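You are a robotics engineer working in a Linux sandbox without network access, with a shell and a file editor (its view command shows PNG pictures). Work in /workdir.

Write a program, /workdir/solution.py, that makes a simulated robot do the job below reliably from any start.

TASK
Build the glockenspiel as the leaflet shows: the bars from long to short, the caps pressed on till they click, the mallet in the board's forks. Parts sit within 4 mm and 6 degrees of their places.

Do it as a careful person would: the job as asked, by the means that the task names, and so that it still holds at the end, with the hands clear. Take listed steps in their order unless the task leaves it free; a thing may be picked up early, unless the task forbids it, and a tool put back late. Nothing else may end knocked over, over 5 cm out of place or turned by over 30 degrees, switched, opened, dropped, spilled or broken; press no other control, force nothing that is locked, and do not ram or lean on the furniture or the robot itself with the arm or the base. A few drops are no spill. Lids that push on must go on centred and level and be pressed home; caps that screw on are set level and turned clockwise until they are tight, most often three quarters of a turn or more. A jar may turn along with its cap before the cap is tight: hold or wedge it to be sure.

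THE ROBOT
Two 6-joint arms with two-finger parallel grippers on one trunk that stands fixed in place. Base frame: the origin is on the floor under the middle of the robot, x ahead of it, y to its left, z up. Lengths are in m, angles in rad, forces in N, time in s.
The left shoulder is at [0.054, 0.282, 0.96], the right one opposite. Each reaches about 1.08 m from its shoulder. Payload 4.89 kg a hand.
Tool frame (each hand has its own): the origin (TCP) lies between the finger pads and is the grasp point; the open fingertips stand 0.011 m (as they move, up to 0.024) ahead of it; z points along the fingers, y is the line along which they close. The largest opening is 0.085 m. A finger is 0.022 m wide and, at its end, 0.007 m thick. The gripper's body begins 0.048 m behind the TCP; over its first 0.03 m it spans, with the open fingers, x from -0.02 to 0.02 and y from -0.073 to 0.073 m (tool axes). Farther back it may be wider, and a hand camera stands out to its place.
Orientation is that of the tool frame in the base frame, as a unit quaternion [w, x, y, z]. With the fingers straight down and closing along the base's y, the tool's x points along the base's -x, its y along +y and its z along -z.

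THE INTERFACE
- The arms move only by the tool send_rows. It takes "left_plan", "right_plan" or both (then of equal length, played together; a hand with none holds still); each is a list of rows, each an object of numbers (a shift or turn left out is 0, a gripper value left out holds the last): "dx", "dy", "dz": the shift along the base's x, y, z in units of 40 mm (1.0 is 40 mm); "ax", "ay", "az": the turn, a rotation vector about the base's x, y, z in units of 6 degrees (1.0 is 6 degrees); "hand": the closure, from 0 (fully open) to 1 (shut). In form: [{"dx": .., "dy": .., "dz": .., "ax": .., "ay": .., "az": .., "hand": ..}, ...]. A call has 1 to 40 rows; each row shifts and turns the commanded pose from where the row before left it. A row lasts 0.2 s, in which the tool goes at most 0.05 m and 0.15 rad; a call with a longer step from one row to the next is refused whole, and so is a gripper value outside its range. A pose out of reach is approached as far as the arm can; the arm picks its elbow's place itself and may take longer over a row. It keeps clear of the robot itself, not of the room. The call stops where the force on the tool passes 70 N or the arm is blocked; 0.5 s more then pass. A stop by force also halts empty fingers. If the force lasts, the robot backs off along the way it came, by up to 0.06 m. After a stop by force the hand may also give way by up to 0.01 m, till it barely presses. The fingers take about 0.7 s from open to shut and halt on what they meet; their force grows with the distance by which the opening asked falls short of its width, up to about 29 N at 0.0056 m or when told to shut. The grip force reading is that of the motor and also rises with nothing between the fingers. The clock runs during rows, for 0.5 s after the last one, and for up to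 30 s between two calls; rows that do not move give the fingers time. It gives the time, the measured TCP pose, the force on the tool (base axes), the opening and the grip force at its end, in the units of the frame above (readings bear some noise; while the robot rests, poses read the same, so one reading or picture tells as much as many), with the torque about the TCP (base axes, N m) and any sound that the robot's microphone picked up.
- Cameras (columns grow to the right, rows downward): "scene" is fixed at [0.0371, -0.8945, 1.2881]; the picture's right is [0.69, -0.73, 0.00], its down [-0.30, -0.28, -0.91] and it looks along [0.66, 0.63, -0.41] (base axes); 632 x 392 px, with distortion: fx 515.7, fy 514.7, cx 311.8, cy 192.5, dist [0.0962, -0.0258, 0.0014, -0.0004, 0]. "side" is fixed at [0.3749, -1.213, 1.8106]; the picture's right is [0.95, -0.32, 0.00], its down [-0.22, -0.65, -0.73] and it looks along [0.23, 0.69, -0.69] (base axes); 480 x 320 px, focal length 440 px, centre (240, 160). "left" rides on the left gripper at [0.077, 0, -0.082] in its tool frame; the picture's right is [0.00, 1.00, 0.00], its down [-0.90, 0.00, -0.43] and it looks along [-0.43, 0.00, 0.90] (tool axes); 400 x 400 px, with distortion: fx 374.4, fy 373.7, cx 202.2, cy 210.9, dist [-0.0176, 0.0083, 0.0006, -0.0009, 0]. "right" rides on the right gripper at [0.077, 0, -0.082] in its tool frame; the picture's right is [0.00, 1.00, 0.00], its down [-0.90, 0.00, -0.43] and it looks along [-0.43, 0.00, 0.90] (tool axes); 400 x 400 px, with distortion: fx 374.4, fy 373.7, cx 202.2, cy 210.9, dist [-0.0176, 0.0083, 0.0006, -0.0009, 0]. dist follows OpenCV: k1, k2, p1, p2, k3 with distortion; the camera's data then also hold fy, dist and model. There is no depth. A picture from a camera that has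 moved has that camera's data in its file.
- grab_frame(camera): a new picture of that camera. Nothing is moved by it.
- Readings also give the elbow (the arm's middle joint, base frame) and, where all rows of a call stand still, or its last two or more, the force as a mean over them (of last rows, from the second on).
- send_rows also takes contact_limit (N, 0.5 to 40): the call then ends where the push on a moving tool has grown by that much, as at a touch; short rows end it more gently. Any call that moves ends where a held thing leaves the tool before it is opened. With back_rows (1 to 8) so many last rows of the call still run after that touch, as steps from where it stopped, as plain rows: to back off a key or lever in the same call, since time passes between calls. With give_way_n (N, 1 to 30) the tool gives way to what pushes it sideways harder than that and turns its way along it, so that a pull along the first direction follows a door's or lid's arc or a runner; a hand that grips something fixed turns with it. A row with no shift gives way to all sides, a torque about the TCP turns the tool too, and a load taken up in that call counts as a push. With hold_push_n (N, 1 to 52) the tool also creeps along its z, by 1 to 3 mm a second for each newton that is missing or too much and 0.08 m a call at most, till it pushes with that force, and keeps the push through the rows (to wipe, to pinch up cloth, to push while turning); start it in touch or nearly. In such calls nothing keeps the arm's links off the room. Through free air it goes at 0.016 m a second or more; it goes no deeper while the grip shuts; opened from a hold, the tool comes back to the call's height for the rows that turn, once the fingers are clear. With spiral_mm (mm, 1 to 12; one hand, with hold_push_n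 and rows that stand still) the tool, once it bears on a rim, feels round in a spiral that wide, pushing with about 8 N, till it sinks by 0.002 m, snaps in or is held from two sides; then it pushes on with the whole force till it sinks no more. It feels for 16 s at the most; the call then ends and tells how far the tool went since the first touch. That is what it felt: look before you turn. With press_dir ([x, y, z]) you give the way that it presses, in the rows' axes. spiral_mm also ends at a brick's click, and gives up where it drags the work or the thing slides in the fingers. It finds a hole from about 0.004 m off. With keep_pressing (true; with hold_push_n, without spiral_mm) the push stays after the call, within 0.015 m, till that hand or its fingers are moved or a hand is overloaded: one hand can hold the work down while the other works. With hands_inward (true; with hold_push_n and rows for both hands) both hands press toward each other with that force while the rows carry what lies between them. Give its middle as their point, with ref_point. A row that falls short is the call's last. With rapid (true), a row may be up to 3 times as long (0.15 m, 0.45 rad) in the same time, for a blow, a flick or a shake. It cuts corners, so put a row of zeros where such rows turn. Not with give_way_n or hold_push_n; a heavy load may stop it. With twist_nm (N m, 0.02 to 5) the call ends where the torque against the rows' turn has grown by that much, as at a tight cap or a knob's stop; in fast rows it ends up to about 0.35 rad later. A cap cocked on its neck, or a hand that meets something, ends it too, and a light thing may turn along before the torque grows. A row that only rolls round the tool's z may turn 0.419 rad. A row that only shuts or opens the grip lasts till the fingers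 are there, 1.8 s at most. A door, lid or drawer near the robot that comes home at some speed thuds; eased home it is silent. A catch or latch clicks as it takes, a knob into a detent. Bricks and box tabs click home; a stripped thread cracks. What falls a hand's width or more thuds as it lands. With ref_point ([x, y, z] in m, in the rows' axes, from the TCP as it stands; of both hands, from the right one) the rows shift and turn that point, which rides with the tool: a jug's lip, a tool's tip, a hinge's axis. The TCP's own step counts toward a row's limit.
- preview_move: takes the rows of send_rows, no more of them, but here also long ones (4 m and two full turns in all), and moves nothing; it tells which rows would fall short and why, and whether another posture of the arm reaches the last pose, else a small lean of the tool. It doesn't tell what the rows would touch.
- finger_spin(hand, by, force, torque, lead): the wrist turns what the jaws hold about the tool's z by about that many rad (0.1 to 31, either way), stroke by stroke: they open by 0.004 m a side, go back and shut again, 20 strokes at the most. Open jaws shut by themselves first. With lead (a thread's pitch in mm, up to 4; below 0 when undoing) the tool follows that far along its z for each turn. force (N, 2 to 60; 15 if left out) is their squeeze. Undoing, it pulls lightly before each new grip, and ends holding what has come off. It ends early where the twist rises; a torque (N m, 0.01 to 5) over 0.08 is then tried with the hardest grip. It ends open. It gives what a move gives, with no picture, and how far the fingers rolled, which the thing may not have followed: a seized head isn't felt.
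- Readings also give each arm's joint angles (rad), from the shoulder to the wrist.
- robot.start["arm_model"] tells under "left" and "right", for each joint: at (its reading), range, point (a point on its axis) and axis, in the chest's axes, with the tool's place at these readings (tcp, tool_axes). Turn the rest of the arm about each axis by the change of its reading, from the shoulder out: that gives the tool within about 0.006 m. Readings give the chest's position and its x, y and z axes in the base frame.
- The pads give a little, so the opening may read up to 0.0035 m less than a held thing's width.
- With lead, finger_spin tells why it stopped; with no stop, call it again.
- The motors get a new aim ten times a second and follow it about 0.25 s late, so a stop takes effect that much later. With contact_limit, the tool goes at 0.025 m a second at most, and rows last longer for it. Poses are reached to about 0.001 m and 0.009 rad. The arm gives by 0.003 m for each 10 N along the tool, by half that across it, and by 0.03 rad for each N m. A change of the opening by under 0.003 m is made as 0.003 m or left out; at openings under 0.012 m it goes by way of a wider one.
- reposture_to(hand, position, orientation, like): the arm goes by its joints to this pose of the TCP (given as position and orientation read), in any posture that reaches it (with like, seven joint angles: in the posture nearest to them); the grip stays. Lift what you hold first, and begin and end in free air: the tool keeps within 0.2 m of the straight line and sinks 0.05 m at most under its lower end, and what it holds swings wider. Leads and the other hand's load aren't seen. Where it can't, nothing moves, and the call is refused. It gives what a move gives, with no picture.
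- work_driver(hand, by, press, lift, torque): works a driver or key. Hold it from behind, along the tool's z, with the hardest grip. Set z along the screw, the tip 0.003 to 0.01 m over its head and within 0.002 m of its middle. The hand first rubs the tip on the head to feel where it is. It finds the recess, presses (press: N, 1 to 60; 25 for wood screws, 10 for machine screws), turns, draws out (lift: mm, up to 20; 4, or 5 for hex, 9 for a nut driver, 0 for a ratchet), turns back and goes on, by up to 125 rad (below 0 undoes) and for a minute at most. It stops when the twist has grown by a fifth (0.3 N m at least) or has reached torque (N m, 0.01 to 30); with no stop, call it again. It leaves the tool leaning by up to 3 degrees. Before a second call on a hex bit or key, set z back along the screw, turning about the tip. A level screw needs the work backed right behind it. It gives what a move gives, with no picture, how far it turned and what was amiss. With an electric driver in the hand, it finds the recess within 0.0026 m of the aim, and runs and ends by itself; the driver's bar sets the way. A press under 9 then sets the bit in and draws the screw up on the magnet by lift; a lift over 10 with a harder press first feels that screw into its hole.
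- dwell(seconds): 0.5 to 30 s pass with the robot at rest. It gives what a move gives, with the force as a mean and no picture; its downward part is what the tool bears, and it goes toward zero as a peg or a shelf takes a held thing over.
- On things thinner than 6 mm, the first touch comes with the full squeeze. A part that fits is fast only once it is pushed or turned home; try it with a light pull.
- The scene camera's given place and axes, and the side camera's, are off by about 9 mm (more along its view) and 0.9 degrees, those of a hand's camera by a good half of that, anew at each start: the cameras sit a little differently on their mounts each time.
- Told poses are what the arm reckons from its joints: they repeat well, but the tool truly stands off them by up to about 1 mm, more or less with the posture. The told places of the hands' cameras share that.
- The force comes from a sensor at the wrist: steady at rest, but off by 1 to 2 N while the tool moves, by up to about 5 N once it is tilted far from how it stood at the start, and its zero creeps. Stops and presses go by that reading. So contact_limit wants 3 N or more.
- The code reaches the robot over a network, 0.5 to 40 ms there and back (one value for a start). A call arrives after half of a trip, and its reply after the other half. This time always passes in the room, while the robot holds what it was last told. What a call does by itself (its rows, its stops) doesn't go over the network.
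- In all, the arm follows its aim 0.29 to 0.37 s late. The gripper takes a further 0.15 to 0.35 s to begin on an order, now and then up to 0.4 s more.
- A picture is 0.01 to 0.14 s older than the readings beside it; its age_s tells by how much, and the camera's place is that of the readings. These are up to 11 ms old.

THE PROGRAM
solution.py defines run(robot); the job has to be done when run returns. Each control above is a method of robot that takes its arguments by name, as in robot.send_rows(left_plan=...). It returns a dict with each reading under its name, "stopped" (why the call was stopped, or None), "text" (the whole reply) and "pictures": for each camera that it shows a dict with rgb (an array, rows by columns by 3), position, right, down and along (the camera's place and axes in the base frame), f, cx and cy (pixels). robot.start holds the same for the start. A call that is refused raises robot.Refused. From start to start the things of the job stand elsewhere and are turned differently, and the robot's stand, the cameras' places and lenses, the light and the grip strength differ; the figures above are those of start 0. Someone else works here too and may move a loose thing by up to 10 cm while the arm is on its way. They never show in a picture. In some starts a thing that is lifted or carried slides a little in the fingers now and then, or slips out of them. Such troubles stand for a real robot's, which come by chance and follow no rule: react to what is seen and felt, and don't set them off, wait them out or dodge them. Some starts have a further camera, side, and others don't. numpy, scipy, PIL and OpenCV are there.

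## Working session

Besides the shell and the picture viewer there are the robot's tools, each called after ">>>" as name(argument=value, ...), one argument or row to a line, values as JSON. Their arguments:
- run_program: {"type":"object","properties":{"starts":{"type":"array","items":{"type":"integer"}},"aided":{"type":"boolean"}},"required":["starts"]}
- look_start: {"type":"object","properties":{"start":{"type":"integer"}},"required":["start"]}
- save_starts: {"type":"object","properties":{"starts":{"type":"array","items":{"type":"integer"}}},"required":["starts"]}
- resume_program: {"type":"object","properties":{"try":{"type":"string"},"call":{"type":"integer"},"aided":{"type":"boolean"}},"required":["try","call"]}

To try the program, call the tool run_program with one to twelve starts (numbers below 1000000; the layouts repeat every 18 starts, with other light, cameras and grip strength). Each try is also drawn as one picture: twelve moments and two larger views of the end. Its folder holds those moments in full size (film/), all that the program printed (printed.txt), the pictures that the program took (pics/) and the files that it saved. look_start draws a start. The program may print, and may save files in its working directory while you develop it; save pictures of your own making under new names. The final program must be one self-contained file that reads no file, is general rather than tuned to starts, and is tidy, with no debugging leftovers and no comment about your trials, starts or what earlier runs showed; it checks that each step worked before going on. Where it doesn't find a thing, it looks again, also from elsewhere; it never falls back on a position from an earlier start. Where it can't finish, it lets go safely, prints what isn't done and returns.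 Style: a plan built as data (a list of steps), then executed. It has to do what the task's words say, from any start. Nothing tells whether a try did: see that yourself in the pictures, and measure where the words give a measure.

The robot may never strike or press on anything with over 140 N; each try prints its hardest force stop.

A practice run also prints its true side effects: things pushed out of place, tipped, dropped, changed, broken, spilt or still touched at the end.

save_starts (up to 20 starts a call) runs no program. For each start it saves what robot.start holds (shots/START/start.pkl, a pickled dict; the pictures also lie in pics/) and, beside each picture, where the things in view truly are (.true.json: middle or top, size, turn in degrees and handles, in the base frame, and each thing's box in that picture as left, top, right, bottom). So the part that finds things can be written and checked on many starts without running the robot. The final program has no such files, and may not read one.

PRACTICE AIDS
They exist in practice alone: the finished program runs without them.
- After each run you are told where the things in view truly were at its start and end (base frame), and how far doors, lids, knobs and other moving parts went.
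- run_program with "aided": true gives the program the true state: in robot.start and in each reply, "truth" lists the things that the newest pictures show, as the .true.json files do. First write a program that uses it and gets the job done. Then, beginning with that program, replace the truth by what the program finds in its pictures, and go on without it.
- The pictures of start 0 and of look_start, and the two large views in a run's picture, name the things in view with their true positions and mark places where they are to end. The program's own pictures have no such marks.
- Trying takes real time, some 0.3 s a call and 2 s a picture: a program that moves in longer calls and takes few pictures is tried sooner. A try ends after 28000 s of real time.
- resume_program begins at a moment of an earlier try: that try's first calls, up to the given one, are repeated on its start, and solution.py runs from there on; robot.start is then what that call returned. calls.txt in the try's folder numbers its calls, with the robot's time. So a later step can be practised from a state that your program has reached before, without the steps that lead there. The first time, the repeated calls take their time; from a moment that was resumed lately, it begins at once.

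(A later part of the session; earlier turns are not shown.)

```bash
cd /workdir && cat src/a_kit.py src/b_parts.py
```

```text
"""Build the glockenspiel: rails on the board, bars on the rails, caps on the pins, mallet in the forks.

Parts are found in the hand cameras' pictures by colour and then measured by fitting their known
outlines to the edges seen. Poses are 4 x 4 matrices in the base frame; lengths are in metres.
"""
from copy import copy
from dataclasses import dataclass, field
from functools import cached_property
from itertools import product

import cv2
import numpy as np
from scipy.spatial.transform import Rotation

MM = 0.001
DEG = np.pi / 180
UP = np.array([0.0, 0.0, 1.0])


# ---------------------------------------------------------------- poses

def pose(place=(0, 0, 0), turn=(0, 0, 0)):
    """The pose with this position and rotation vector."""
    matrix = np.eye(4)
    matrix[:3, :3] = Rotation.from_rotvec(turn).as_matrix()
    matrix[:3, 3] = place
    return matrix


def level(place, yaw=0.0):
    return pose(place, (0, 0, yaw))


def inverse(matrix):
    return np.linalg.inv(matrix)


def apply(matrix, points):
    return np.asarray(points, float) @ matrix[:3, :3].T + matrix[:3, 3]


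def shifted(matrix, shift):
    return pose(shift) @ matrix


def raised(matrix, height):
    return shifted(matrix, height * UP)


def turned(matrix, yaw):
    """The pose, turned about its own z."""
    return matrix @ level((0, 0, 0), yaw)


def turn_of(matrix):
    return Rotation.from_matrix(matrix[:3, :3]).as_rotvec()


def yaw_of(matrix):
    return np.arctan2(matrix[1, 0], matrix[0, 0])


def tilt_of(matrix):
    return np.arccos(np.clip(matrix[2, 2], -1, 1))


def heading(yaw):
    return np.array([np.cos(yaw), np.sin(yaw), 0.0])


def unit(vectors):
    return vectors / np.maximum(np.linalg.norm(vectors, axis=-1, keepdims=True), 1e-12)


def apart(a, b):
    """Distance between two places, seen from above."""
    return np.linalg.norm((np.asarray(a) - b)[..., :2], axis=-1)


# ---------------------------------------------------------------- boxes
# A box is its three ranges in its own frame. The room that a thing takes is a list of (pose, box) pairs.

def corners(box):
    return np.array(list(product(*box)))


def carried(frame, room):
    return [(frame @ place, box) for place, box in room]


def solids(room):
    """Middles, axes (as rows) and half sizes of the boxes."""
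    frames, boxes = map(np.array, zip(*room))
    axes = frames[:, :3, :3].transpose(0, 2, 1)
    return frames[:, :3, 3] + np.einsum("bi,bik->bk", boxes.mean(2), axes), axes, np.ptp(boxes, axis=2) / 2


def gaps(first, second):
    """For each pair of boxes, how far apart they are at least; below zero where they overlap."""
    (middle_a, axes_a, half_a), (middle_b, axes_b, half_b) = solids(first), solids(second)
    axes_a, axes_b = np.broadcast_arrays(axes_a[:, None], axes_b[None])
    crossed = np.cross(axes_a[:, :, :, None], axes_b[:, :, None]).reshape(len(first), len(second), 9, 3)
    axes = unit(np.concatenate([axes_a, axes_b, crossed + 1e-9], axis=2))
    spans = (np.abs(axes @ axes_a.swapaxes(2, 3)) @ half_a[:, None, :, None]
             + np.abs(axes @ axes_b.swapaxes(2, 3)) @ half_b[None, :, :, None])
    return np.max(np.abs(axes @ (middle_b[None] - middle_a[:, None])[..., None]) - spans, axis=(2, 3))


def hidden(points, eye, room):
    """Which of the points the boxes hide from the eye."""
    if not room:
        return np.zeros(len(points), bool)
    middles, axes, halves = solids(room)
    start = np.einsum("bik,bk->bi", axes, eye - middles)[:, None]
    ray = (points - eye) @ axes.swapaxes(1, 2) + 1e-12
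    near, far = (-start - np.sign(ray) * halves[:, None]) / ray, (-start + np.sign(ray) * halves[:, None]) / ray
    return np.any(np.maximum(near.max(2), 0) < np.minimum(far.min(2), 0.995), axis=0)


# ---------------------------------------------------------------- outlines
# An outline gives, for an eye in the part's frame: points on the part's visible edges, the edges'
# directions, the outward directions, and the cue by which such an edge is told in a picture.

EDGE_STEP = 2 * MM


def line(a, b, outward, cue):
    a, b = np.array(a, float), np.array(b, float)
    count = max(2, round(np.linalg.norm(b - a) / EDGE_STEP))
    points = a + (np.arange(count)[:, None] + 0.5) / count * (b - a)
    return points, np.tile(unit(b - a), (count, 1)), np.tile(outward, (count, 1)), cue


def arc(centre, radius, cue, middle=0.0, span=2 * np.pi, axes=((1, 0, 0), (0, 1, 0))):
    count = max(4, round(span * 2.5), round(span * radius / EDGE_STEP))
    angle = middle + ((np.arange(count) + 0.5) / count - 0.5) * span
    outward = np.c_[np.cos(angle), np.sin(angle)] @ axes
    return centre + radius * outward, np.c_[-np.sin(angle), np.cos(angle)] @ axes, outward, cue


@dataclass
class Slab:
    """The silhouette of a flat box with bevelled edges.

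    With `blur` (rad), its sides are shiny and take on other colours. Where one shows, both its edges count,
    or neither if they lie closer together than that.
    """
    length: float
    width: float
    bottom: float
    top: float
    cue: str
    bevel: float = 0.0
    blur: float = 0.0

    def edges(self, eye):
        half = np.array([self.length, self.width, 0]) / 2
        inset = np.array([1, 0, 0, 1]) * self.bevel
        height = np.array([self.top, self.top - self.bevel, self.bottom + self.bevel, self.bottom])
        for axis, sign in product((0, 1), (-1, 1)):
            outward, along = sign * np.eye(3)[axis], np.eye(3)[1 - axis] * (half - MM - self.bevel)
            angle = np.arctan2(half[axis] - inset - sign * eye[axis], eye[2] - height)
            outmost = angle.argmax()
            strip = angle[outmost] - angle[0]
            if strip < 0.002 or not self.blur:
                edges = {outmost: self.cue}
            else:
                edges = {0: "any", outmost: "any"} if strip > self.blur else {}
            for edge, cue in edges.items():
                middle = outward * (half - inset[edge]) + UP * height[edge]
                yield line(middle - along, middle + along, outward, cue)


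@dataclass
class Hole:
    """The mouth of an upright hole. Its far wall is dark; past its near rim anything may show."""
    centre: np.ndarray
    radius: float

    def edges(self, eye):
        near = np.arctan2(*(eye - self.centre)[1::-1])
        yield arc(self.centre, self.radius, "dark", near + np.pi, np.pi)
        yield arc(self.centre, self.radius, "any", near, np.pi)


@dataclass
class Rod:
    """The two flanks of a round rod."""
    a: tuple
    b: tuple
    radius: float
    cue: str

    def edges(self, eye):
        a, b = np.array(self.a), np.array(self.b)
        side = unit(np.cross(b - a, eye - a))
        for outward in (side, -side):
            yield line(a + self.radius * outward, b + self.radius * outward, outward, self.cue)


@dataclass
class Pin:
    """The tapered top of a shiny pin. Its tip counts only where it is seen against the rail's felt."""
    tip: np.ndarray
    felt_top: float
    felt_colour: str

    def edges(self, eye):
        slope = (self.tip - eye) / max(eye[2] - self.tip[2], MM)
        on_felt = abs(slope[1]) * (self.tip[2] - self.felt_top) < 5 * MM
        cue, shoulder = "not " + self.felt_colour if on_felt else "any", self.tip - 3 * MM * UP
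        yield from Rod(shoulder - 4 * MM * UP, shoulder, 2 * MM, cue).edges(eye)
        if on_felt:
            rim = (self.tip, MM) if np.hypot(*slope[:2]) > 0.33 else (shoulder, 2 * MM)
            yield arc(*rim, cue, np.arctan2(slope[1], slope[0]), 90 * DEG)


@dataclass
class Flank:
    """The side of a rail that has fallen over, its y axis up: the wood's edges, and the felt as a thin line."""
    felt_cue: str

    def edges(self, eye):
        brow = -7.5 if eye[2] > FELT_TOP * MM else 7.5
        yield line(mm(-126, brow, FELT_TOP), mm(126, brow, FELT_TOP), UP, self.felt_cue)
        yield line(mm(-126, 8, 20), mm(126, 8, 20), -UP, self.felt_cue)
        yield line(mm(-146, 8, 0), mm(146, 8, 0), -UP, "any")
        for end in (-1, 1):
            yield line(mm(end * 147, 8, 1), mm(end * 147, 8, 19), (end, 0, 0), "any")


@dataclass
class Drum:
    """The silhouette of a dark cylinder with rounded edges. An end that faces the eye may be lit."""
    radius: float
    height: float
    rounding: float

    def edges(self, eye):
        low, high = UP * self.rounding, UP * (self.height - self.rounding)
        yield from Rod(low, high, self.radius, "dark").edges(eye)
        for end, out in ((low, -UP), (high, UP)):
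            facing = (eye - end) @ out > 0
            middle = np.arctan2(eye[1], eye[0]) + np.pi * facing
            points, along, outward, cue = arc(end, self.radius - self.rounding, "any" if facing else "dark", middle, np.pi)
            normals = unit(np.cross(along, eye - points))
            normals *= np.sign(np.sum(normals * (outward + out), axis=1))[:, None]
            yield points + self.rounding * normals, along, normals, cue


@dataclass
class Ball:
    centre: tuple
    radius: float
    cue: str

    def edges(self, eye):
        sight = unit(eye - self.centre)
        first = unit(np.cross(sight, (0.6, 0.8, 0)))
        yield arc(np.array(self.centre), self.radius, self.cue, axes=(first, np.cross(sight, first)))


@dataclass
class Piece:
    """An outline, less the edges that the given boxes hide."""
    outline: list
    hiders: list

    def edges(self, eye):
        own = [edge for shape in self.outline for edge in shape.edges(eye)]
        for cue in dict.fromkeys(edge[3] for edge in own):
            columns = [np.vstack(column) for column in zip(*(edge[:3] for edge in own if edge[3] == cue))]
            clear = ~hidden(columns[0], eye, self.hiders)
            yield *(column[clear] for column in columns), cue


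# ---------------------------------------------------------------- the kit
# The board's frame has x from the long bars to the short ones and y from the forks to the back.
# Every other part has x along its length. Origins lie in the undersides; the mallet's is on its axis.

BAR_COLOURS = ("red", "orange", "yellow", "green", "teal", "blue", "purple", "pink")
BOARD_TOP, FELT_TOP, BAR_TOP, CAP_TOP = 9.5, 21.5, 5.0, 13.0
BARS_TOP = BOARD_TOP + FELT_TOP + BAR_TOP
BAR_PITCH, BAR_MIDDLE = 32.0, 17.8
RAIL_SPREAD, RAIL_SLANT = 37.5, 3.32 * DEG
PEG_X, FORK_X, FORK_Y = 136.0, 55.0, -95.0
PIN_TOPS = {"red": 38.0, "green": 32.0}
PIN_XS = [(index - 3.5) * BAR_PITCH / np.cos(RAIL_SLANT) for index in range(8)]
HALF_TURNS = (0.0, np.pi)
BALL, STICK_RADIUS = np.array([91 * MM, 0, 0]), 3.5 * MM
CAP_MIDDLE = CAP_TOP / 2 * MM * UP
ON_ITS_SIDE = pose((0, FELT_TOP * MM, 8 * MM), (np.pi / 2, 0, 0))  # a fallen rail, its felt at the origin, facing -y


def mm(*values):
    return np.array(values, float) * MM


@dataclass
class Patch:
    """A coloured face by which a part is told from above, and the part's poses relative to it."""
    colour: str
    length: float
    width: float
    height: float
    lies: tuple = (pose(),)
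    least: float = 0.25


@dataclass
class Hold:
    """How a part is taken: its width between the pads, the heights that they cover, and the choices left."""
    width: float
    low: float
    high: float
    offsets: tuple = (0.0,)
    turns: tuple = HALF_TURNS


@dataclass(eq=False)
class Part:
    """A part of the kit.

    `seat` is its place on the board, `rests` are heights over the table at which it may lie, and
    `rack` is the boxes of what it lies on at the first of them. `side_outline` shows when it has fallen over.
    """
    kind: str
    name: str
    outline: list
    boxes: list
    patches: list
    hold: Hold = None
    seat: np.ndarray = None
    rests: tuple = (0.0,)
    rack: tuple = ()
    side_outline: list = None
    pose: np.ndarray = None
    rack_pose: np.ndarray = None
    handled: bool = False
    face_down: bool = False
    flips: int = 0
    fitted: bool = False

    def fallen(self, frame):
        return self.kind == "rail" and tilt_of(frame) > 45 * DEG

    def room(self, frame=None):
        return [(self.pose if frame is None else frame, box) for box in self.boxes]


def make_board():
    forks = [mm((x - 5, x + 5), (FORK_Y - 9, FORK_Y + 9), (0, 31)) for x in (-FORK_X, FORK_X)]
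    return Part("board", "board", [Slab(*mm(310, 225, 0, BOARD_TOP), "warm", bevel=2.3 * MM)],
                [mm((-155, 155), (-112.5, 112.5), (0, BOARD_TOP))] + forks, [Patch("wood", *mm(310, 225, BOARD_TOP))])


def make_rail(colour, side):
    """The rail with this felt, at the back (side 1) or the front (side -1)."""
    top = PIN_TOPS[colour]
    outline = [Slab(*mm(254.4, 15.05, 19.8, FELT_TOP), colour)]
    outline += [Hole(mm(x, 0, 20), 4.75 * MM) for x in (-136.2, 136.2)]
    outline += [Pin(mm(x, 0, top), FELT_TOP * MM, colour) for x in PIN_XS]
    boxes = [mm((-147, 147), (-8, 8), (0, FELT_TOP))] + [mm((x - 2, x + 2), (-2, 2), (0, top)) for x in PIN_XS]
    pins = [Rod(mm(x, 0, FELT_TOP + 1), mm(x, 0, top - 3), 2 * MM, "any") for x in PIN_XS]
    patches = [Patch(colour, *mm(254, 16, FELT_TOP)),
               Patch("thin " + colour, *mm(254, 9, 15), [turned(pose(), turn) @ ON_ITS_SIDE for turn in HALF_TURNS], 0.04)]
    return Part("rail", f"{colour} rail", outline, boxes, patches, Hold(*mm(16, 7, 20), offsets=mm(0, -30, -60)),
                level(mm(0, BAR_MIDDLE + side * RAIL_SPREAD, BOARD_TOP), -side * RAIL_SLANT), mm(0, BOARD_TOP),
                side_outline=[Flank("thin " + colour), Piece(pins, [(pose(), boxes[0])])])


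def pin_place(index):
    """Where bar number `index` lies along the board, and how far its holes are from its middle (mm)."""
    x = (index - 3.5) * BAR_PITCH
    return x, RAIL_SPREAD - x * np.tan(RAIL_SLANT)


def make_bar(index):
    colour, length = BAR_COLOURS[index], 159.4 - 6.72 * index
    x, hole = pin_place(index)
    outline = [Slab(*mm(length, 25, 0, BAR_TOP), colour, blur=0.016)]
    outline += [Hole(mm(end * hole, 0, BAR_TOP), 3 * MM) for end in (-1, 1)]
    return Part("bar", f"{colour} bar", outline, [mm((-length / 2, length / 2), (-12.5, 12.5), (0, BAR_TOP))],
                [Patch(colour, *mm(length, 25, BAR_TOP))], Hold(*mm(25, -1.5, BAR_TOP), offsets=mm(0, -0.37 * length)),
                level(mm(x, BAR_MIDDLE, BOARD_TOP + FELT_TOP), np.pi / 2), mm(12, 0, BOARD_TOP + FELT_TOP, 42),
                [mm((x - 5, x + 5), (-45, 45), (-12, 0)) for x in (-20, 20)])


def make_cap(index):
    x, hole = pin_place(index)
    return Part("cap", f"{BAR_COLOURS[index]} bar's cap", [Drum(*mm(6.5, CAP_TOP, 1.7))], [mm((-6.5, 6.5), (-6.5, 6.5), (0, CAP_TOP))],
                [Patch("black", *mm(13, 13, CAP_TOP / 2))], Hold(*mm(13, 3, CAP_TOP), turns=np.arange(24) * 15 * DEG),
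                level(mm(x, BAR_MIDDLE + hole, BARS_TOP)), mm(0, BOARD_TOP, BARS_TOP))


def tipped(cap_pose, angle):
    """A cap's pose, turned about the y axis through its middle."""
    return cap_pose @ pose(CAP_MIDDLE, (0, angle, 0)) @ pose(-CAP_MIDDLE)


def make_mallet():
    outline = [Ball(BALL, 11 * MM, "red")]
    boxes = [mm((-102, 80), (-3.5, 3.5), (-3.5, 3.5)), mm((80, 102), (-11, 11), (-11, 11))]
    rack = [mm((-70, 70), (-18, 18), (-22, -17))] + [mm((x - 8, x + 8), (-9, 9), (-22, 8)) for x in (-FORK_X, FORK_X)]
    return Part("mallet", "mallet", outline, boxes, [Patch("red", *mm(22, 22, 0), [pose(-BALL)])],
                Hold(*mm(7, -6, 6), mm(32, 20), (0.0,)), level(mm(0, FORK_Y, 25.7)), mm(21.5, 11, BARS_TOP + 11), rack)


# ---------------------------------------------------------------- the hand

FULL_OPENING = 85 * MM
PAD_HALF, PAD_LENGTH = 11 * MM, 38 * MM
BODY_BOXES = [mm((-20, 20), (-73, 73), (-78, -48)), mm((-55, 60), (-45, 45), (-170, -68)),
              mm((60, 108), (-18, 18), (-115, -68)), mm((-60, 120), (-70, 70), (-300, -185))]


def tip_reach(opening):
    """How far the fingertips stand ahead of the TCP."""
    return np.interp(opening / MM, (17, 25, 34, 42, 59, 85), (24.0, 23.7, 23.0, 22.0, 19.0, 11.0)) * MM


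def finger_boxes(opening):
    """Boxes (x, y and z ranges in the tool frame) round the pads, their carriers and the links."""
    gap, tip = opening / 2 / MM, tip_reach(opening) / MM
    one_side = [((-11, 11), (gap, gap + 7.5), (tip - 38, tip)),
                ((-8, 8), (gap + 7, gap + 15), (tip - 38, tip - 9)),
                ((-14, 14), (gap, gap + 20), (tip - 55, tip - 36)),
                ((-14, 14), (gap + 15, gap + 45), (tip - 70, tip - 42))]
    return [mm(x, (sign * y[0], sign * y[1]), z) for x, y, z in one_side for sign in (-1, 1)]


@dataclass
class Pads:
    """The edges of the two finger pads, in the tool frame, that the hand's camera sees against the ground."""
    opening: float

    def edges(self, eye):
        tip = tip_reach(self.opening) / MM
        for side in (-1, 1):
            y = side * self.opening / 2 / MM
            yield line(mm(-11, y, tip - 20), mm(-11, y, tip - 4), (-1, 0, 0), "dark")
            yield line(mm(-7, y, tip), mm(7, y, tip), UP, "dark")
            yield line(mm(10.2, y + side, tip - 1.6), mm(10.2, y + side * 6.5, tip - 1.6), UP, "dark")


def hand_room(opening):
    return [(np.eye(4), box) for box in finger_boxes(opening) + BODY_BOXES]


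def stance(yaw, lean=0.0, cant=0.0):
    """The tool's turn with the fingers down, leaning ahead along `yaw` and canted sideways; the camera is behind."""
    return level((0, 0, 0), yaw) @ pose(turn=(cant, 0, 0)) @ pose(turn=(0, np.pi - lean, 0))
```

```bash
cd /workdir && cat src/c_vision.py src/d_finding.py
```

```text
# ---------------------------------------------------------------- pictures

# Hue (degrees), its half range, and the saturations over which a pixel comes to count as that colour.
COLOURS = {
    "red": (-2, 13, 0.25, 0.45), "orange": (22, 9, 0.45, 0.62), "yellow": (54, 13, 0.12, 0.28),
    "green": (130, 28, 0.18, 0.32), "teal": (180, 18, 0.2, 0.38), "blue": (222, 16, 0.28, 0.45),
    "purple": (273, 18, 0.18, 0.32), "pink": (318, 29, 0.07, 0.17), "wood": (36, 19, 0.12, 0.27),
}


def ramp(values, low, high):
    return np.clip((values - low) / (high - low), 0, 1)


def grey_balance(pictures):
    """Channel gains that make the greyish parts of these pictures grey."""
    pixels = np.vstack([picture["rgb"][::3, ::3].reshape(-1, 3) for picture in pictures]).astype(np.float32)
    pixels = pixels[(pixels.min(1) > 50) & (pixels.max(1) < 245)]
    gains = np.ones(3, np.float32)
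    for limit in (0.25, 0.15, 0.1):
        scaled = pixels * gains
        grey = pixels[np.ptp(scaled, axis=1) < limit * scaled.max(1)]
        if len(grey):
            middle = np.median(grey / grey.mean(1, keepdims=True), axis=0)
            gains = 1 / middle
    return gains


@dataclass
class Camera:
    """What is learnt about a camera: its true pose relative to the told one, and its colour cast."""
    offset: np.ndarray = field(default_factory=pose)
    gains: np.ndarray = field(default_factory=lambda: np.ones(3, np.float32))


class View:
    """A picture. `free` masks the pixels that nothing close to the lens hides."""

    def __init__(self, picture, camera):
        self.picture, self.camera = picture, camera
        self.told = told_pose(picture)
        self.focal = np.array([picture["f"], picture.get("fy", picture["f"])])
        self.middle = np.array([picture["cx"], picture["cy"]])
        self.dist = picture.get("dist", np.zeros(5))
        self.free = np.ones(picture["rgb"].shape[:2], np.float32)
        self.cues = {}

    @property
    def pose(self):
        return self.told @ self.camera.offset

    @property
    def eye(self):
        return self.pose[:3, 3]

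    def project(self, points):
        """Pixels of points in the base frame; far outside the picture for those not ahead of the lens."""
        local = apply(inverse(self.pose), points)
        flat = np.clip(local[..., :2] / np.maximum(local[..., 2:], 1e-4), -1.2, 1.2)
        x, y = flat[..., 0], flat[..., 1]
        k1, k2, p1, p2, k3 = self.dist
        r2 = x * x + y * y
        radial = 1 + r2 * (k1 + r2 * (k2 + r2 * k3))
        bent = np.stack([x * radial + 2 * p1 * x * y + p2 * (r2 + 2 * x * x),
                         y * radial + p1 * (r2 + 2 * y * y) + 2 * p2 * x * y], -1)
        return bent * self.focal + self.middle

    def rays(self, pixels):
        """Directions in the base frame along which these pixels look."""
        flat = (pixels - self.middle) / self.focal
        flat /= 1 + self.dist[0] * np.sum(flat ** 2, axis=1, keepdims=True)
        return unit(np.c_[flat, np.ones(len(flat))]) @ self.pose[:3, :3].T

    def behind(self, room):
        """This view, less the pixels that these boxes hide."""
        rows, columns = self.free.shape
        pixels = np.stack(np.meshgrid(np.arange(0.5, columns, 2), np.arange(0.5, rows, 2)), -1)
        mask = hidden(self.eye + self.rays(pixels.reshape(-1, 2)), self.eye, room).reshape(pixels.shape[:2])
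        view = copy(self)
        view.free = self.free * (1 - cv2.resize(cv2.dilate(np.uint8(mask), np.ones((3, 3))), (columns, rows)))
        return view

    @cached_property
    def rgb(self):
        return np.float32(self.picture["rgb"]) / 255 * self.camera.gains

    @cached_property
    def linear(self):
        """The picture in linear light, in which blurred edges keep their places."""
        return self.rgb ** 2.2

    @cached_property
    def hsv(self):
        levelled = np.minimum(self.rgb, self.camera.gains.min())  # what is overexposed has no colour cast
        return cv2.split(cv2.cvtColor(cv2.GaussianBlur(levelled, (0, 0), 0.7), cv2.COLOR_RGB2HSV))

    @cached_property
    def gradient(self):
        """How fast the logarithm of each colour changes, along the rows and the columns."""
        image = np.log(cv2.GaussianBlur(self.rgb, (0, 0), 0.9) + 0.05)
        return [cv2.Sobel(image, -1, *order) / 8 for order in ((1, 0), (0, 1))]

    def cue(self, name):
        """An image that is higher inside an edge of this kind than outside it."""
        if name not in self.cues:
            hue, saturation, value = self.hsv
            if name in COLOURS:
                middle, half, low, high = COLOURS[name]
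                off = np.abs((hue - middle + 180) % 360 - 180)
                image = ramp(half - off, -4, 4) * ramp(saturation, low, high) * ramp(value, 0.04, 0.1)
            elif name.startswith("not "):
                image = 1 - self.cue(name[4:])
            elif name.startswith("thin "):
                red, green, _ = cv2.split(np.log(cv2.GaussianBlur(self.rgb, (0, 0), 0.7) + 0.05))
                ridge = cv2.morphologyEx(red - green if name == "thin red" else green - red, cv2.MORPH_TOPHAT, np.ones((7, 7)))
                image = np.maximum(self.cue(name[5:]), ramp(ridge, 0.03, 0.13))
            elif name == "warm":
                red, _, blue = cv2.split(cv2.GaussianBlur(self.rgb, (0, 0), 0.7) + 0.02)
                image = 2.5 * np.log(red / blue)
            elif name == "black":
                shade = value / (cv2.medianBlur(np.uint8(np.clip(value, 0, 1) * 255), 61) / 255 + 0.01)
                image = ramp(-shade, -0.8, -0.3) * ramp(-saturation * shade, -0.27, -0.17)
            else:
                image = -1.5 * np.log(value + 0.04)
            self.cues[name] = image.astype(np.float32)
        return self.cues[name]


def told_pose(picture):
    matrix = pose(picture["position"])
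    matrix[:3, :3] = Rotation.from_matrix(np.array([picture[k] for k in ("right", "down", "along")]).T).as_matrix()
    return matrix


def sample(image, pixels):
    """The image's values at a two-dimensional array of pixels; 0 outside it."""
    return cv2.remap(image, pixels.astype(np.float32), None, cv2.INTER_LINEAR)


# ---------------------------------------------------------------- fitting outlines to pictures

def find_edges(view, pixels, normals, cue, reach):
    """How far out along each normal the edge lies (pixels), whether one is there, and whether it could be seen."""
    steps = np.arange(-reach - 2, reach + 2.01, 0.5)
    track = pixels[:, None] + steps[None, :, None] * normals[:, None]
    sideways = normals[:, None, ::-1] * (1, -1)

    def profile(image):
        return sum(sample(image, track + k * sideways) for k in (-1, 0, 1)) / 3

    colour, inside, clear = profile(view.linear), profile(view.cue(cue)), sample(view.free, track) > 0.99
    change = np.linalg.norm(colour[:, 2:] - colour[:, :-2], axis=2)
    strength = change[:, 3:-3]
    contrast, drop = 3.5 * strength / (colour.mean(2)[:, 4:-4] + 0.02), inside[:, 1:-7] - inside[:, 7:-1]
    if cue == "any":
        drop = contrast
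    elif cue in COLOURS and reach <= 5:  # the edge stays where glare washes the colour out, or the ground shares it
        own = np.maximum(inside, ramp(colour.min(2), 0.25, 0.4))[:, 1:-7]
        drop = np.maximum(drop, own * np.minimum(contrast, 0.6))
    steps = steps[4:-4]
    usable = clear[:, :-8] & clear[:, 8:]
    score = usable * np.clip(drop, 0, 1) * strength ** 0.3 * np.exp(-0.5 * (steps / reach) ** 2)
    rows, best = np.arange(len(pixels)), score.argmax(1)
    around = np.arange(-2, 3)
    weights = change[rows[:, None], best[:, None] + 3 + around] ** 3 + 1e-9
    offset = steps[best] + 0.5 * weights @ around / weights.sum(1)
    visible = usable[:, len(steps) // 2]
    return offset, visible & (drop[rows, best] > 0.25) & (score[rows, best] > 0), visible


@dataclass
class Sighting:
    """The edges of one outline that were found in one view."""
    points: np.ndarray
    normals: np.ndarray
    pixels: np.ndarray
    weights: np.ndarray
    visible: float

    def misses(self, view, frame):
        return np.sum((self.pixels - view.project(apply(frame, self.points))) * self.normals, axis=1)

    def hits(self, view, frame):
        """The weights of the edges that lie on the outline, within about a pixel or half a millimetre."""
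        half_mm = 0.5 * MM * view.focal[0] / np.linalg.norm(apply(frame, self.points) - view.eye, axis=1)
        return self.weights[np.abs(self.misses(view, frame)) < np.maximum(1.2, half_mm)]

    def slopes(self, view, frame):
        """How the outline moves across its edges with small moves of the part and of the camera."""
        places = apply(frame, self.points)
        at = view.project(places)
        slope = np.stack([np.sum((view.project(places + 1e-5 * axis) - at) * self.normals, axis=1)
                          for axis in np.eye(3)], axis=1) / 1e-5
        by_part, by_camera = slope @ frame[:3, :3], -slope @ view.pose[:3, :3]
        return (np.c_[by_part, np.cross(self.points, by_part)],
                np.c_[by_camera, np.cross(apply(inverse(view.pose), places), by_camera)])


def sight(view, outline, frame, reach):
    """Seek the outline's edges within `reach` pixels; those with no cue of their own only from close by."""
    eye = apply(inverse(frame), view.eye)
    by_cue = {}
    for shape in outline:
        for *edge, cue in shape.edges(eye):
            if len(edge[0]) and (cue != "any" or reach <= 5):
                by_cue.setdefault(cue, []).append(edge)
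    found, visible_weight = [(np.zeros((0, 3)), np.zeros((0, 2)), np.zeros((0, 2)), np.zeros(0))], 0
    for cue, edges in by_cue.items():
        points, directions, outwards = (np.vstack(column) for column in zip(*edges))
        pixels = view.project(apply(frame, points))
        along = view.project(apply(frame, points + 1e-4 * directions)) - pixels
        outward = view.project(apply(frame, points + 1e-4 * outwards)) - pixels
        normals = unit(along)[:, ::-1] * (1, -1)
        normals *= np.sign(np.sum(normals * outward, axis=1))[:, None]
        offset, there, visible = find_edges(view, pixels, normals, cue, reach)
        weights = np.minimum(1, np.linalg.norm(along, axis=1) * EDGE_STEP / 1e-4 / 5)
        found.append([column[there] for column in (points, normals, pixels + offset[:, None] * normals, weights)])
        visible_weight += weights[visible].sum()
    return Sighting(*(np.concatenate(column) for column in zip(*found)), visible_weight)


def slack(shift, turn):
    """How far a pose may be off along and about its own axes (one standard deviation; mm and degrees)."""
    return np.r_[mm(*shift), np.multiply(turn, DEG)]


def difference(guess, actual):
    between = inverse(guess) @ actual
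    return np.r_[between[:3, 3], turn_of(between)]


@dataclass(eq=False)
class Fit:
    """An outline whose pose is to be measured in some views. With a parent, the guess is in the parent's frame."""
    outline: list
    guess: np.ndarray
    slack: np.ndarray
    views: list
    parent: "Fit" = None
    pose: np.ndarray = None
    count: int = 0
    found: float = 0.0
    visible: float = 0.0

    @property
    def expected(self):
        return self.parent.pose @ self.guess if self.parent else self.guess

    @property
    def off(self):
        return difference(self.expected, self.pose)

    @property
    def support(self):
        """The share of the visible outline along which an edge was found."""
        return self.found / max(1e-9, self.visible)

    def good(self, support=0.72, count=15):
        return self.support >= support and self.count >= count


def in_frame(frame):
    """The matrix that tells a small shift and turn in the axes of this frame."""
    back = inverse(frame)
    return np.block([[back[:3, :3], np.cross(back[:3, 3], back[:3, :3].T).T], [np.zeros((3, 3)), back[:3, :3]]])


CAMERA_SLACK = slack((5, 5, 5), (0.6, 0.6, 0.6))


def solve(fits, reaches=(8, 5, 3, 2), camera=None):
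    """Fit the poses, and with them the camera's offset if a camera is given, by robust least squares."""
    size = 6 * len(fits) + 6
    columns = dict(zip([*fits, None], np.arange(size).reshape(-1, 6)))

    def add(misses, weights, slopes):
        chosen, slope = np.concatenate([columns[fit] for fit in slopes]), np.hstack(list(slopes.values()))
        normal[np.ix_(chosen, chosen)] += slope.T @ (slope * weights[:, None])
        pull[chosen] += slope.T @ (weights * misses)

    for fit in fits:
        fit.pose = fit.expected if fit.pose is None else fit.pose
        fit.count = fit.found = fit.visible = 0
    for reach in reaches:
        seen = [(fit, view, sight(view, fit.outline, fit.pose, reach)) for fit in fits for view in fit.views]
        for scale in (reach, reach / 2, reach / 3):
            normal, pull = np.zeros((size, size)), np.zeros(size)
            if camera:
                add(-difference(np.eye(4), camera.offset), CAMERA_SLACK ** -2, {None: np.eye(6)})
            else:
                add(np.zeros(6), np.full(6, 1e18), {None: np.eye(6)})
            for fit in fits:
                add(-fit.off, fit.slack ** -2, {fit: np.eye(6), **({fit.parent: -in_frame(fit.guess)} if fit.parent else {})})
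            for fit, view, sighting in seen:
                if len(sighting.points):
                    misses = sighting.misses(view, fit.pose)
                    add(misses, sighting.weights / (1 + (misses / scale) ** 2) ** 2,
                        dict(zip((fit, None), sighting.slopes(view, fit.pose))))
            steps = np.linalg.solve(normal, pull).reshape(-1, 2, 3)
            for fit, step in zip(fits, steps):
                fit.pose = fit.pose @ pose(*step)
            if camera:
                camera.offset = camera.offset @ pose(*steps[-1])
    for fit, view, sighting in seen:
        hits = sighting.hits(view, fit.pose)
        fit.count, fit.found, fit.visible = fit.count + len(hits), fit.found + hits.sum(), fit.visible + sighting.visible
    return fits


def measure(outline, guess, spread, views, reaches=(8, 5, 3, 2)):
    return solve([Fit(outline, guess, spread, views)], reaches)[0]


# ---------------------------------------------------------------- finding parts

def top_view(views, cue, centre, reach, cell):
    """A level grid round `centre`, and the cue on it as the views show it; near views count most."""
    ticks = np.arange(-reach, reach, cell)
    grid = centre + np.stack([*np.meshgrid(ticks, ticks), np.zeros((len(ticks),) * 2)], -1)
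    total, weight = np.zeros((2, *grid.shape[:2]), np.float32)
    for view in views:
        pixels = view.project(grid)
        share = sample(view.free, pixels) / np.sum((grid - view.eye) ** 2, axis=-1) ** 3
        total += share * sample(view.cue(cue), pixels)
        weight += share
    return grid, total / np.maximum(weight, 1e-3)


def stencil(patch, yaw, cell):
    """Weights that take the mean over a rim round a patch from the mean over the patch."""
    rim = max(6 * MM, patch.width / 12)
    count = int(np.hypot(patch.length / 2 + rim, patch.width / 2 + rim) / cell) + 2
    x, y = np.meshgrid(*[np.arange(-count, count + 1) * cell] * 2)
    along, across = x * np.cos(yaw) + y * np.sin(yaw), y * np.cos(yaw) - x * np.sin(yaw)
    if patch.length == patch.width:
        beyond = np.hypot(x, y) - patch.width / 2
    else:
        beyond = np.maximum(np.abs(along) - patch.length / 2, np.abs(across) - patch.width / 2)
    inner, outer = ramp(-beyond, -cell / 2, cell / 2), (beyond > rim / 3) * (beyond < rim * 4 / 3)
    return np.float32(inner / inner.sum() - outer / outer.sum())


def spot(patch, views, centre, reach, most=3, least=None):
    """The poses round `centre`, at its height, at which the patch shows best in the views."""
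    cell = np.clip(reach / 230, 1.5 * MM, 3 * MM) if patch.width < 0.1 else 4 * MM
    grid, image = top_view(views, patch.colour, centre + patch.height * UP, reach, cell)
    best, best_yaw = np.full(image.shape, -1, np.float32), np.zeros(image.shape)
    for yaw in np.arange(0, np.pi, 4 * DEG) if patch.length > patch.width else [0.0]:
        score = cv2.filter2D(image, -1, stencil(patch, yaw, cell), borderType=cv2.BORDER_CONSTANT)
        best_yaw[score > best] = yaw
        best = np.maximum(best, score)
    poses = []
    while len(poses) < most and best.max() > (least or patch.least):
        peak = np.unravel_index(best.argmax(), best.shape)
        poses.append(level(grid[peak] - patch.height * UP, best_yaw[peak]))
        best[apart(grid, grid[peak]) < max(patch.width, patch.length / 4)] = -1
    return poses


def match(outline, frame, views):
    """Score (0 to 1) and pose for that level shift of the outline which lays it best on edges of any kind.

    The views may disagree by a millimetre or two.
    """
    ticks = np.arange(-14, 14.1, 0.5) * MM
    shifts = np.stack([*np.meshgrid(ticks, ticks), np.zeros((len(ticks),) * 2)], -1)
    total, count = np.zeros(shifts.shape[:2], np.float32), 0
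    for view in views:
        score = np.zeros_like(total)
        for points, directions, _, _ in (edge for shape in outline for edge in shape.edges(apply(inverse(frame), view.eye))):
            if len(points):
                pixels = view.project(apply(frame, points) + shifts.reshape(-1, 1, 3))
                along = unit(view.project(apply(frame, points + 1e-4 * directions)) - view.project(apply(frame, points)))
                by_x, by_y = (sample(image, pixels) for image in view.gradient)
                across, lengthwise = (np.linalg.norm(by_x * x[:, None] + by_y * y[:, None], axis=2)
                                      for x, y in ((along[:, 1], -along[:, 0]), along.T))
                score += ramp(across - 1.5 * lengthwise, 0, 0.08).sum(1).reshape(score.shape)
                count += len(points)
        total += cv2.blur(cv2.dilate(score, cv2.getStructuringElement(cv2.MORPH_ELLIPSE, (9, 9))), (3, 3))
    return total.max() / max(count, 45), shifted(frame, shifts[total >= 0.99 * total.max()].mean(0))


def showing(views, place, most=3):
    """The nearest of the views that have this place in their picture, or nearly; all from one camera."""
    views = [view for view in views if np.all(np.abs(view.project(place) - view.middle) < 1.1 * view.middle)]
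    views.sort(key=lambda view: np.linalg.norm(view.eye - place) + np.abs(view.project(place) - view.middle).max() / 3000)
    return [view for view in views if view.camera is views[0].camera][:most]


def aim_stick(fit, swing, tilt=0.0):
    """Swing and tilt a mallet's fit about its ball, by up to so much, to where the stick's two flanks show best.

    A ball with no stick to be seen loses its support.
    """
    turns = [(0, pitch, yaw) for yaw in np.arange(-swing, swing, DEG / 4) for pitch in np.arange(-tilt, tilt + 1e-6, DEG / 2)]
    ball, ahead = apply(fit.pose, BALL), Rotation.from_rotvec(turns).apply((1, 0, 0))[:, None] @ fit.pose[:3, :3].T
    axis = ball - np.arange(14, 192, 3)[:, None] * MM * ahead
    score = np.zeros(len(turns))
    for view in fit.views:
        aside = unit(np.cross(ahead, view.eye - ball))
        step = max(0.5 * MM, np.linalg.norm(view.eye - ball) / view.focal[0])
        image = np.log(cv2.GaussianBlur(view.rgb, (0, 0), 0.6) + 0.03)
        contrast = 1.0
        for side in (-1, 1):
            inner, outer = (sample(image, view.project(axis + side * (STICK_RADIUS + out) * aside)) for out in (-step, step))
            contrast *= np.sqrt(np.minimum(np.linalg.norm(cv2.blur(outer - inner, (7, 1)), axis=2), 0.4))
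        wood_or_glare = np.maximum(view.cue("wood"), ramp(view.rgb.min(2), 0.8, 0.9))
        score += np.mean(sample(wood_or_glare * view.free, view.project(axis)) * contrast, axis=1) / len(fit.views)
    best = np.argmax(score * (1 - 0.12 * np.linalg.norm(turns, axis=1) / swing))
    fit.pose = fit.pose @ pose(BALL, turns[best]) @ pose(-BALL)
    fit.found *= ramp(score[best], 0.02, 0.08)


def shows_letter(bar_pose, view):
    """Tells whether a bar has its white letter up, or else so much glare that none could be seen."""
    grid = mm(*[[(x, y, BAR_TOP) for x in np.arange(-9, 9.1, 0.5)] for y in np.arange(-7, 7.1, 0.5)])
    white = sample(view.rgb.min(2), view.project(apply(bar_pose, grid)))
    strokes = cv2.morphologyEx(np.log(white + 0.05), cv2.MORPH_TOPHAT, np.ones((9, 9)))
    return np.percentile(strokes, 92) > 0.16 or np.median(white) > 0.7


def tint(cap_pose, views):
    """How much colour the views show where a cap's middle would be; a cap has next to none."""
    ring = apply(cap_pose, CAP_MIDDLE) + arc(0, 3 * MM, "dark")[0]
    return np.median([sample(view.hsv[1], view.project(ring)[None]) for view in views])


def hole_end(cap_pose, views):
    """A cap's pose with its hole at the right end, going by the end that the views show better."""
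    def facings(frame):
        return [max(1e-9, -unit(apply(inverse(frame), view.eye))[2] - 0.25) for view in views]

    def darkness(radius):
        ring = apply(shown, arc(0, radius, "dark")[0])
        return np.average([sample(view.cue("dark"), view.project(ring)[None]).mean() for view in views], weights=facings(shown))

    other, shown = sorted((cap_pose, tipped(cap_pose, np.pi)), key=lambda frame: sum(facings(frame)))
    return shown if darkness(MM) - darkness(3.8 * MM) > 0.3 else other


def forks_ahead(board, views):
    """The board's pose, turned half round if its forks are on the other side."""
    def roughness(frame):
        places = apply(frame, mm(*[[(x + dx, FORK_Y + dy, BOARD_TOP) for dx, dy in product(range(-11, 12), repeat=2)]
                                   for x in (-FORK_X, FORK_X)]))
        values = []
        for view in views:
            pixels = view.project(places)
            clear = sample(view.free, pixels).min(1) > 0.5
            values += list(sample(view.cue("dark"), pixels).std(1)[clear])
        return np.median(values) if values else 0.0

    return max((turned(board, turn) for turn in HALF_TURNS), key=roughness)


def standing_points(first, second):
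    """Places of the marks that two views have in common."""
    sift = cv2.SIFT_create(contrastThreshold=0.02)
    marks = [sift.detectAndCompute(cv2.resize(view.picture["rgb"], None, fx=2, fy=2, interpolation=cv2.INTER_CUBIC), None)
             for view in (first, second)]
    if min(len(points) for points, _ in marks) < 10:
        return np.zeros((0, 3))
    pairs = [(a.queryIdx, a.trainIdx) for a, b in cv2.BFMatcher().knnMatch(marks[0][1], marks[1][1], k=2)
             if a.distance < 0.75 * b.distance]
    rays = [view.rays(np.array([points[pair[k]].pt for pair in pairs]).reshape(-1, 2) / 2 - 0.25)
            for k, (view, (points, _)) in enumerate(zip((first, second), marks))]
    across, base = np.cross(*rays), second.eye - first.eye
    depth = np.sum(np.cross(base, rays[1]) * across, axis=1) / np.sum(across ** 2, axis=1)
    sound = (np.abs(unit(across) @ base) < 3 * MM) & (depth > 0.2) & (depth < 1.0)
    return (first.eye + depth[:, None] * rays[0])[sound]


def leaflet_room(points, table):
    """The room of the sheet on which most of these points lie, down to the table."""
    points = points[points[:, 2] > table + 30 * MM]
    if len(points) < 20:
        return []
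    triples = points[np.random.default_rng(0).integers(len(points), size=(200, 3))]
    normals = unit(np.cross(triples[:, 1] - triples[:, 0], triples[:, 2] - triples[:, 0]))
    near = np.abs(np.einsum("tpk,tk->tp", points - triples[:, :1], normals)) < 5 * MM
    sheet = points[near[(near.sum(1) * normals.any(1)).argmax()]]
    normal = np.linalg.svd(sheet - sheet.mean(0), full_matrices=False)[2][2]
    normal *= -np.sign(normal @ (sheet.mean(0) * (1, 1, 0)))
    across = unit(np.cross(UP, normal))
    frame = pose(sheet.mean(0))
    frame[:3, :3] = np.c_[across, np.cross(normal, across), normal]
    low, high = (np.percentile(apply(inverse(frame), sheet), share, axis=0) for share in (0.5, 99.5))
    foot = (table - frame[2, 3]) / frame[2, 1]
    margin = 20 * MM
    return [(frame, np.array([(low[0] - margin, high[0] + margin), (foot - 0.05, high[1] + margin), (-0.1, 2 * MM)]))]
```

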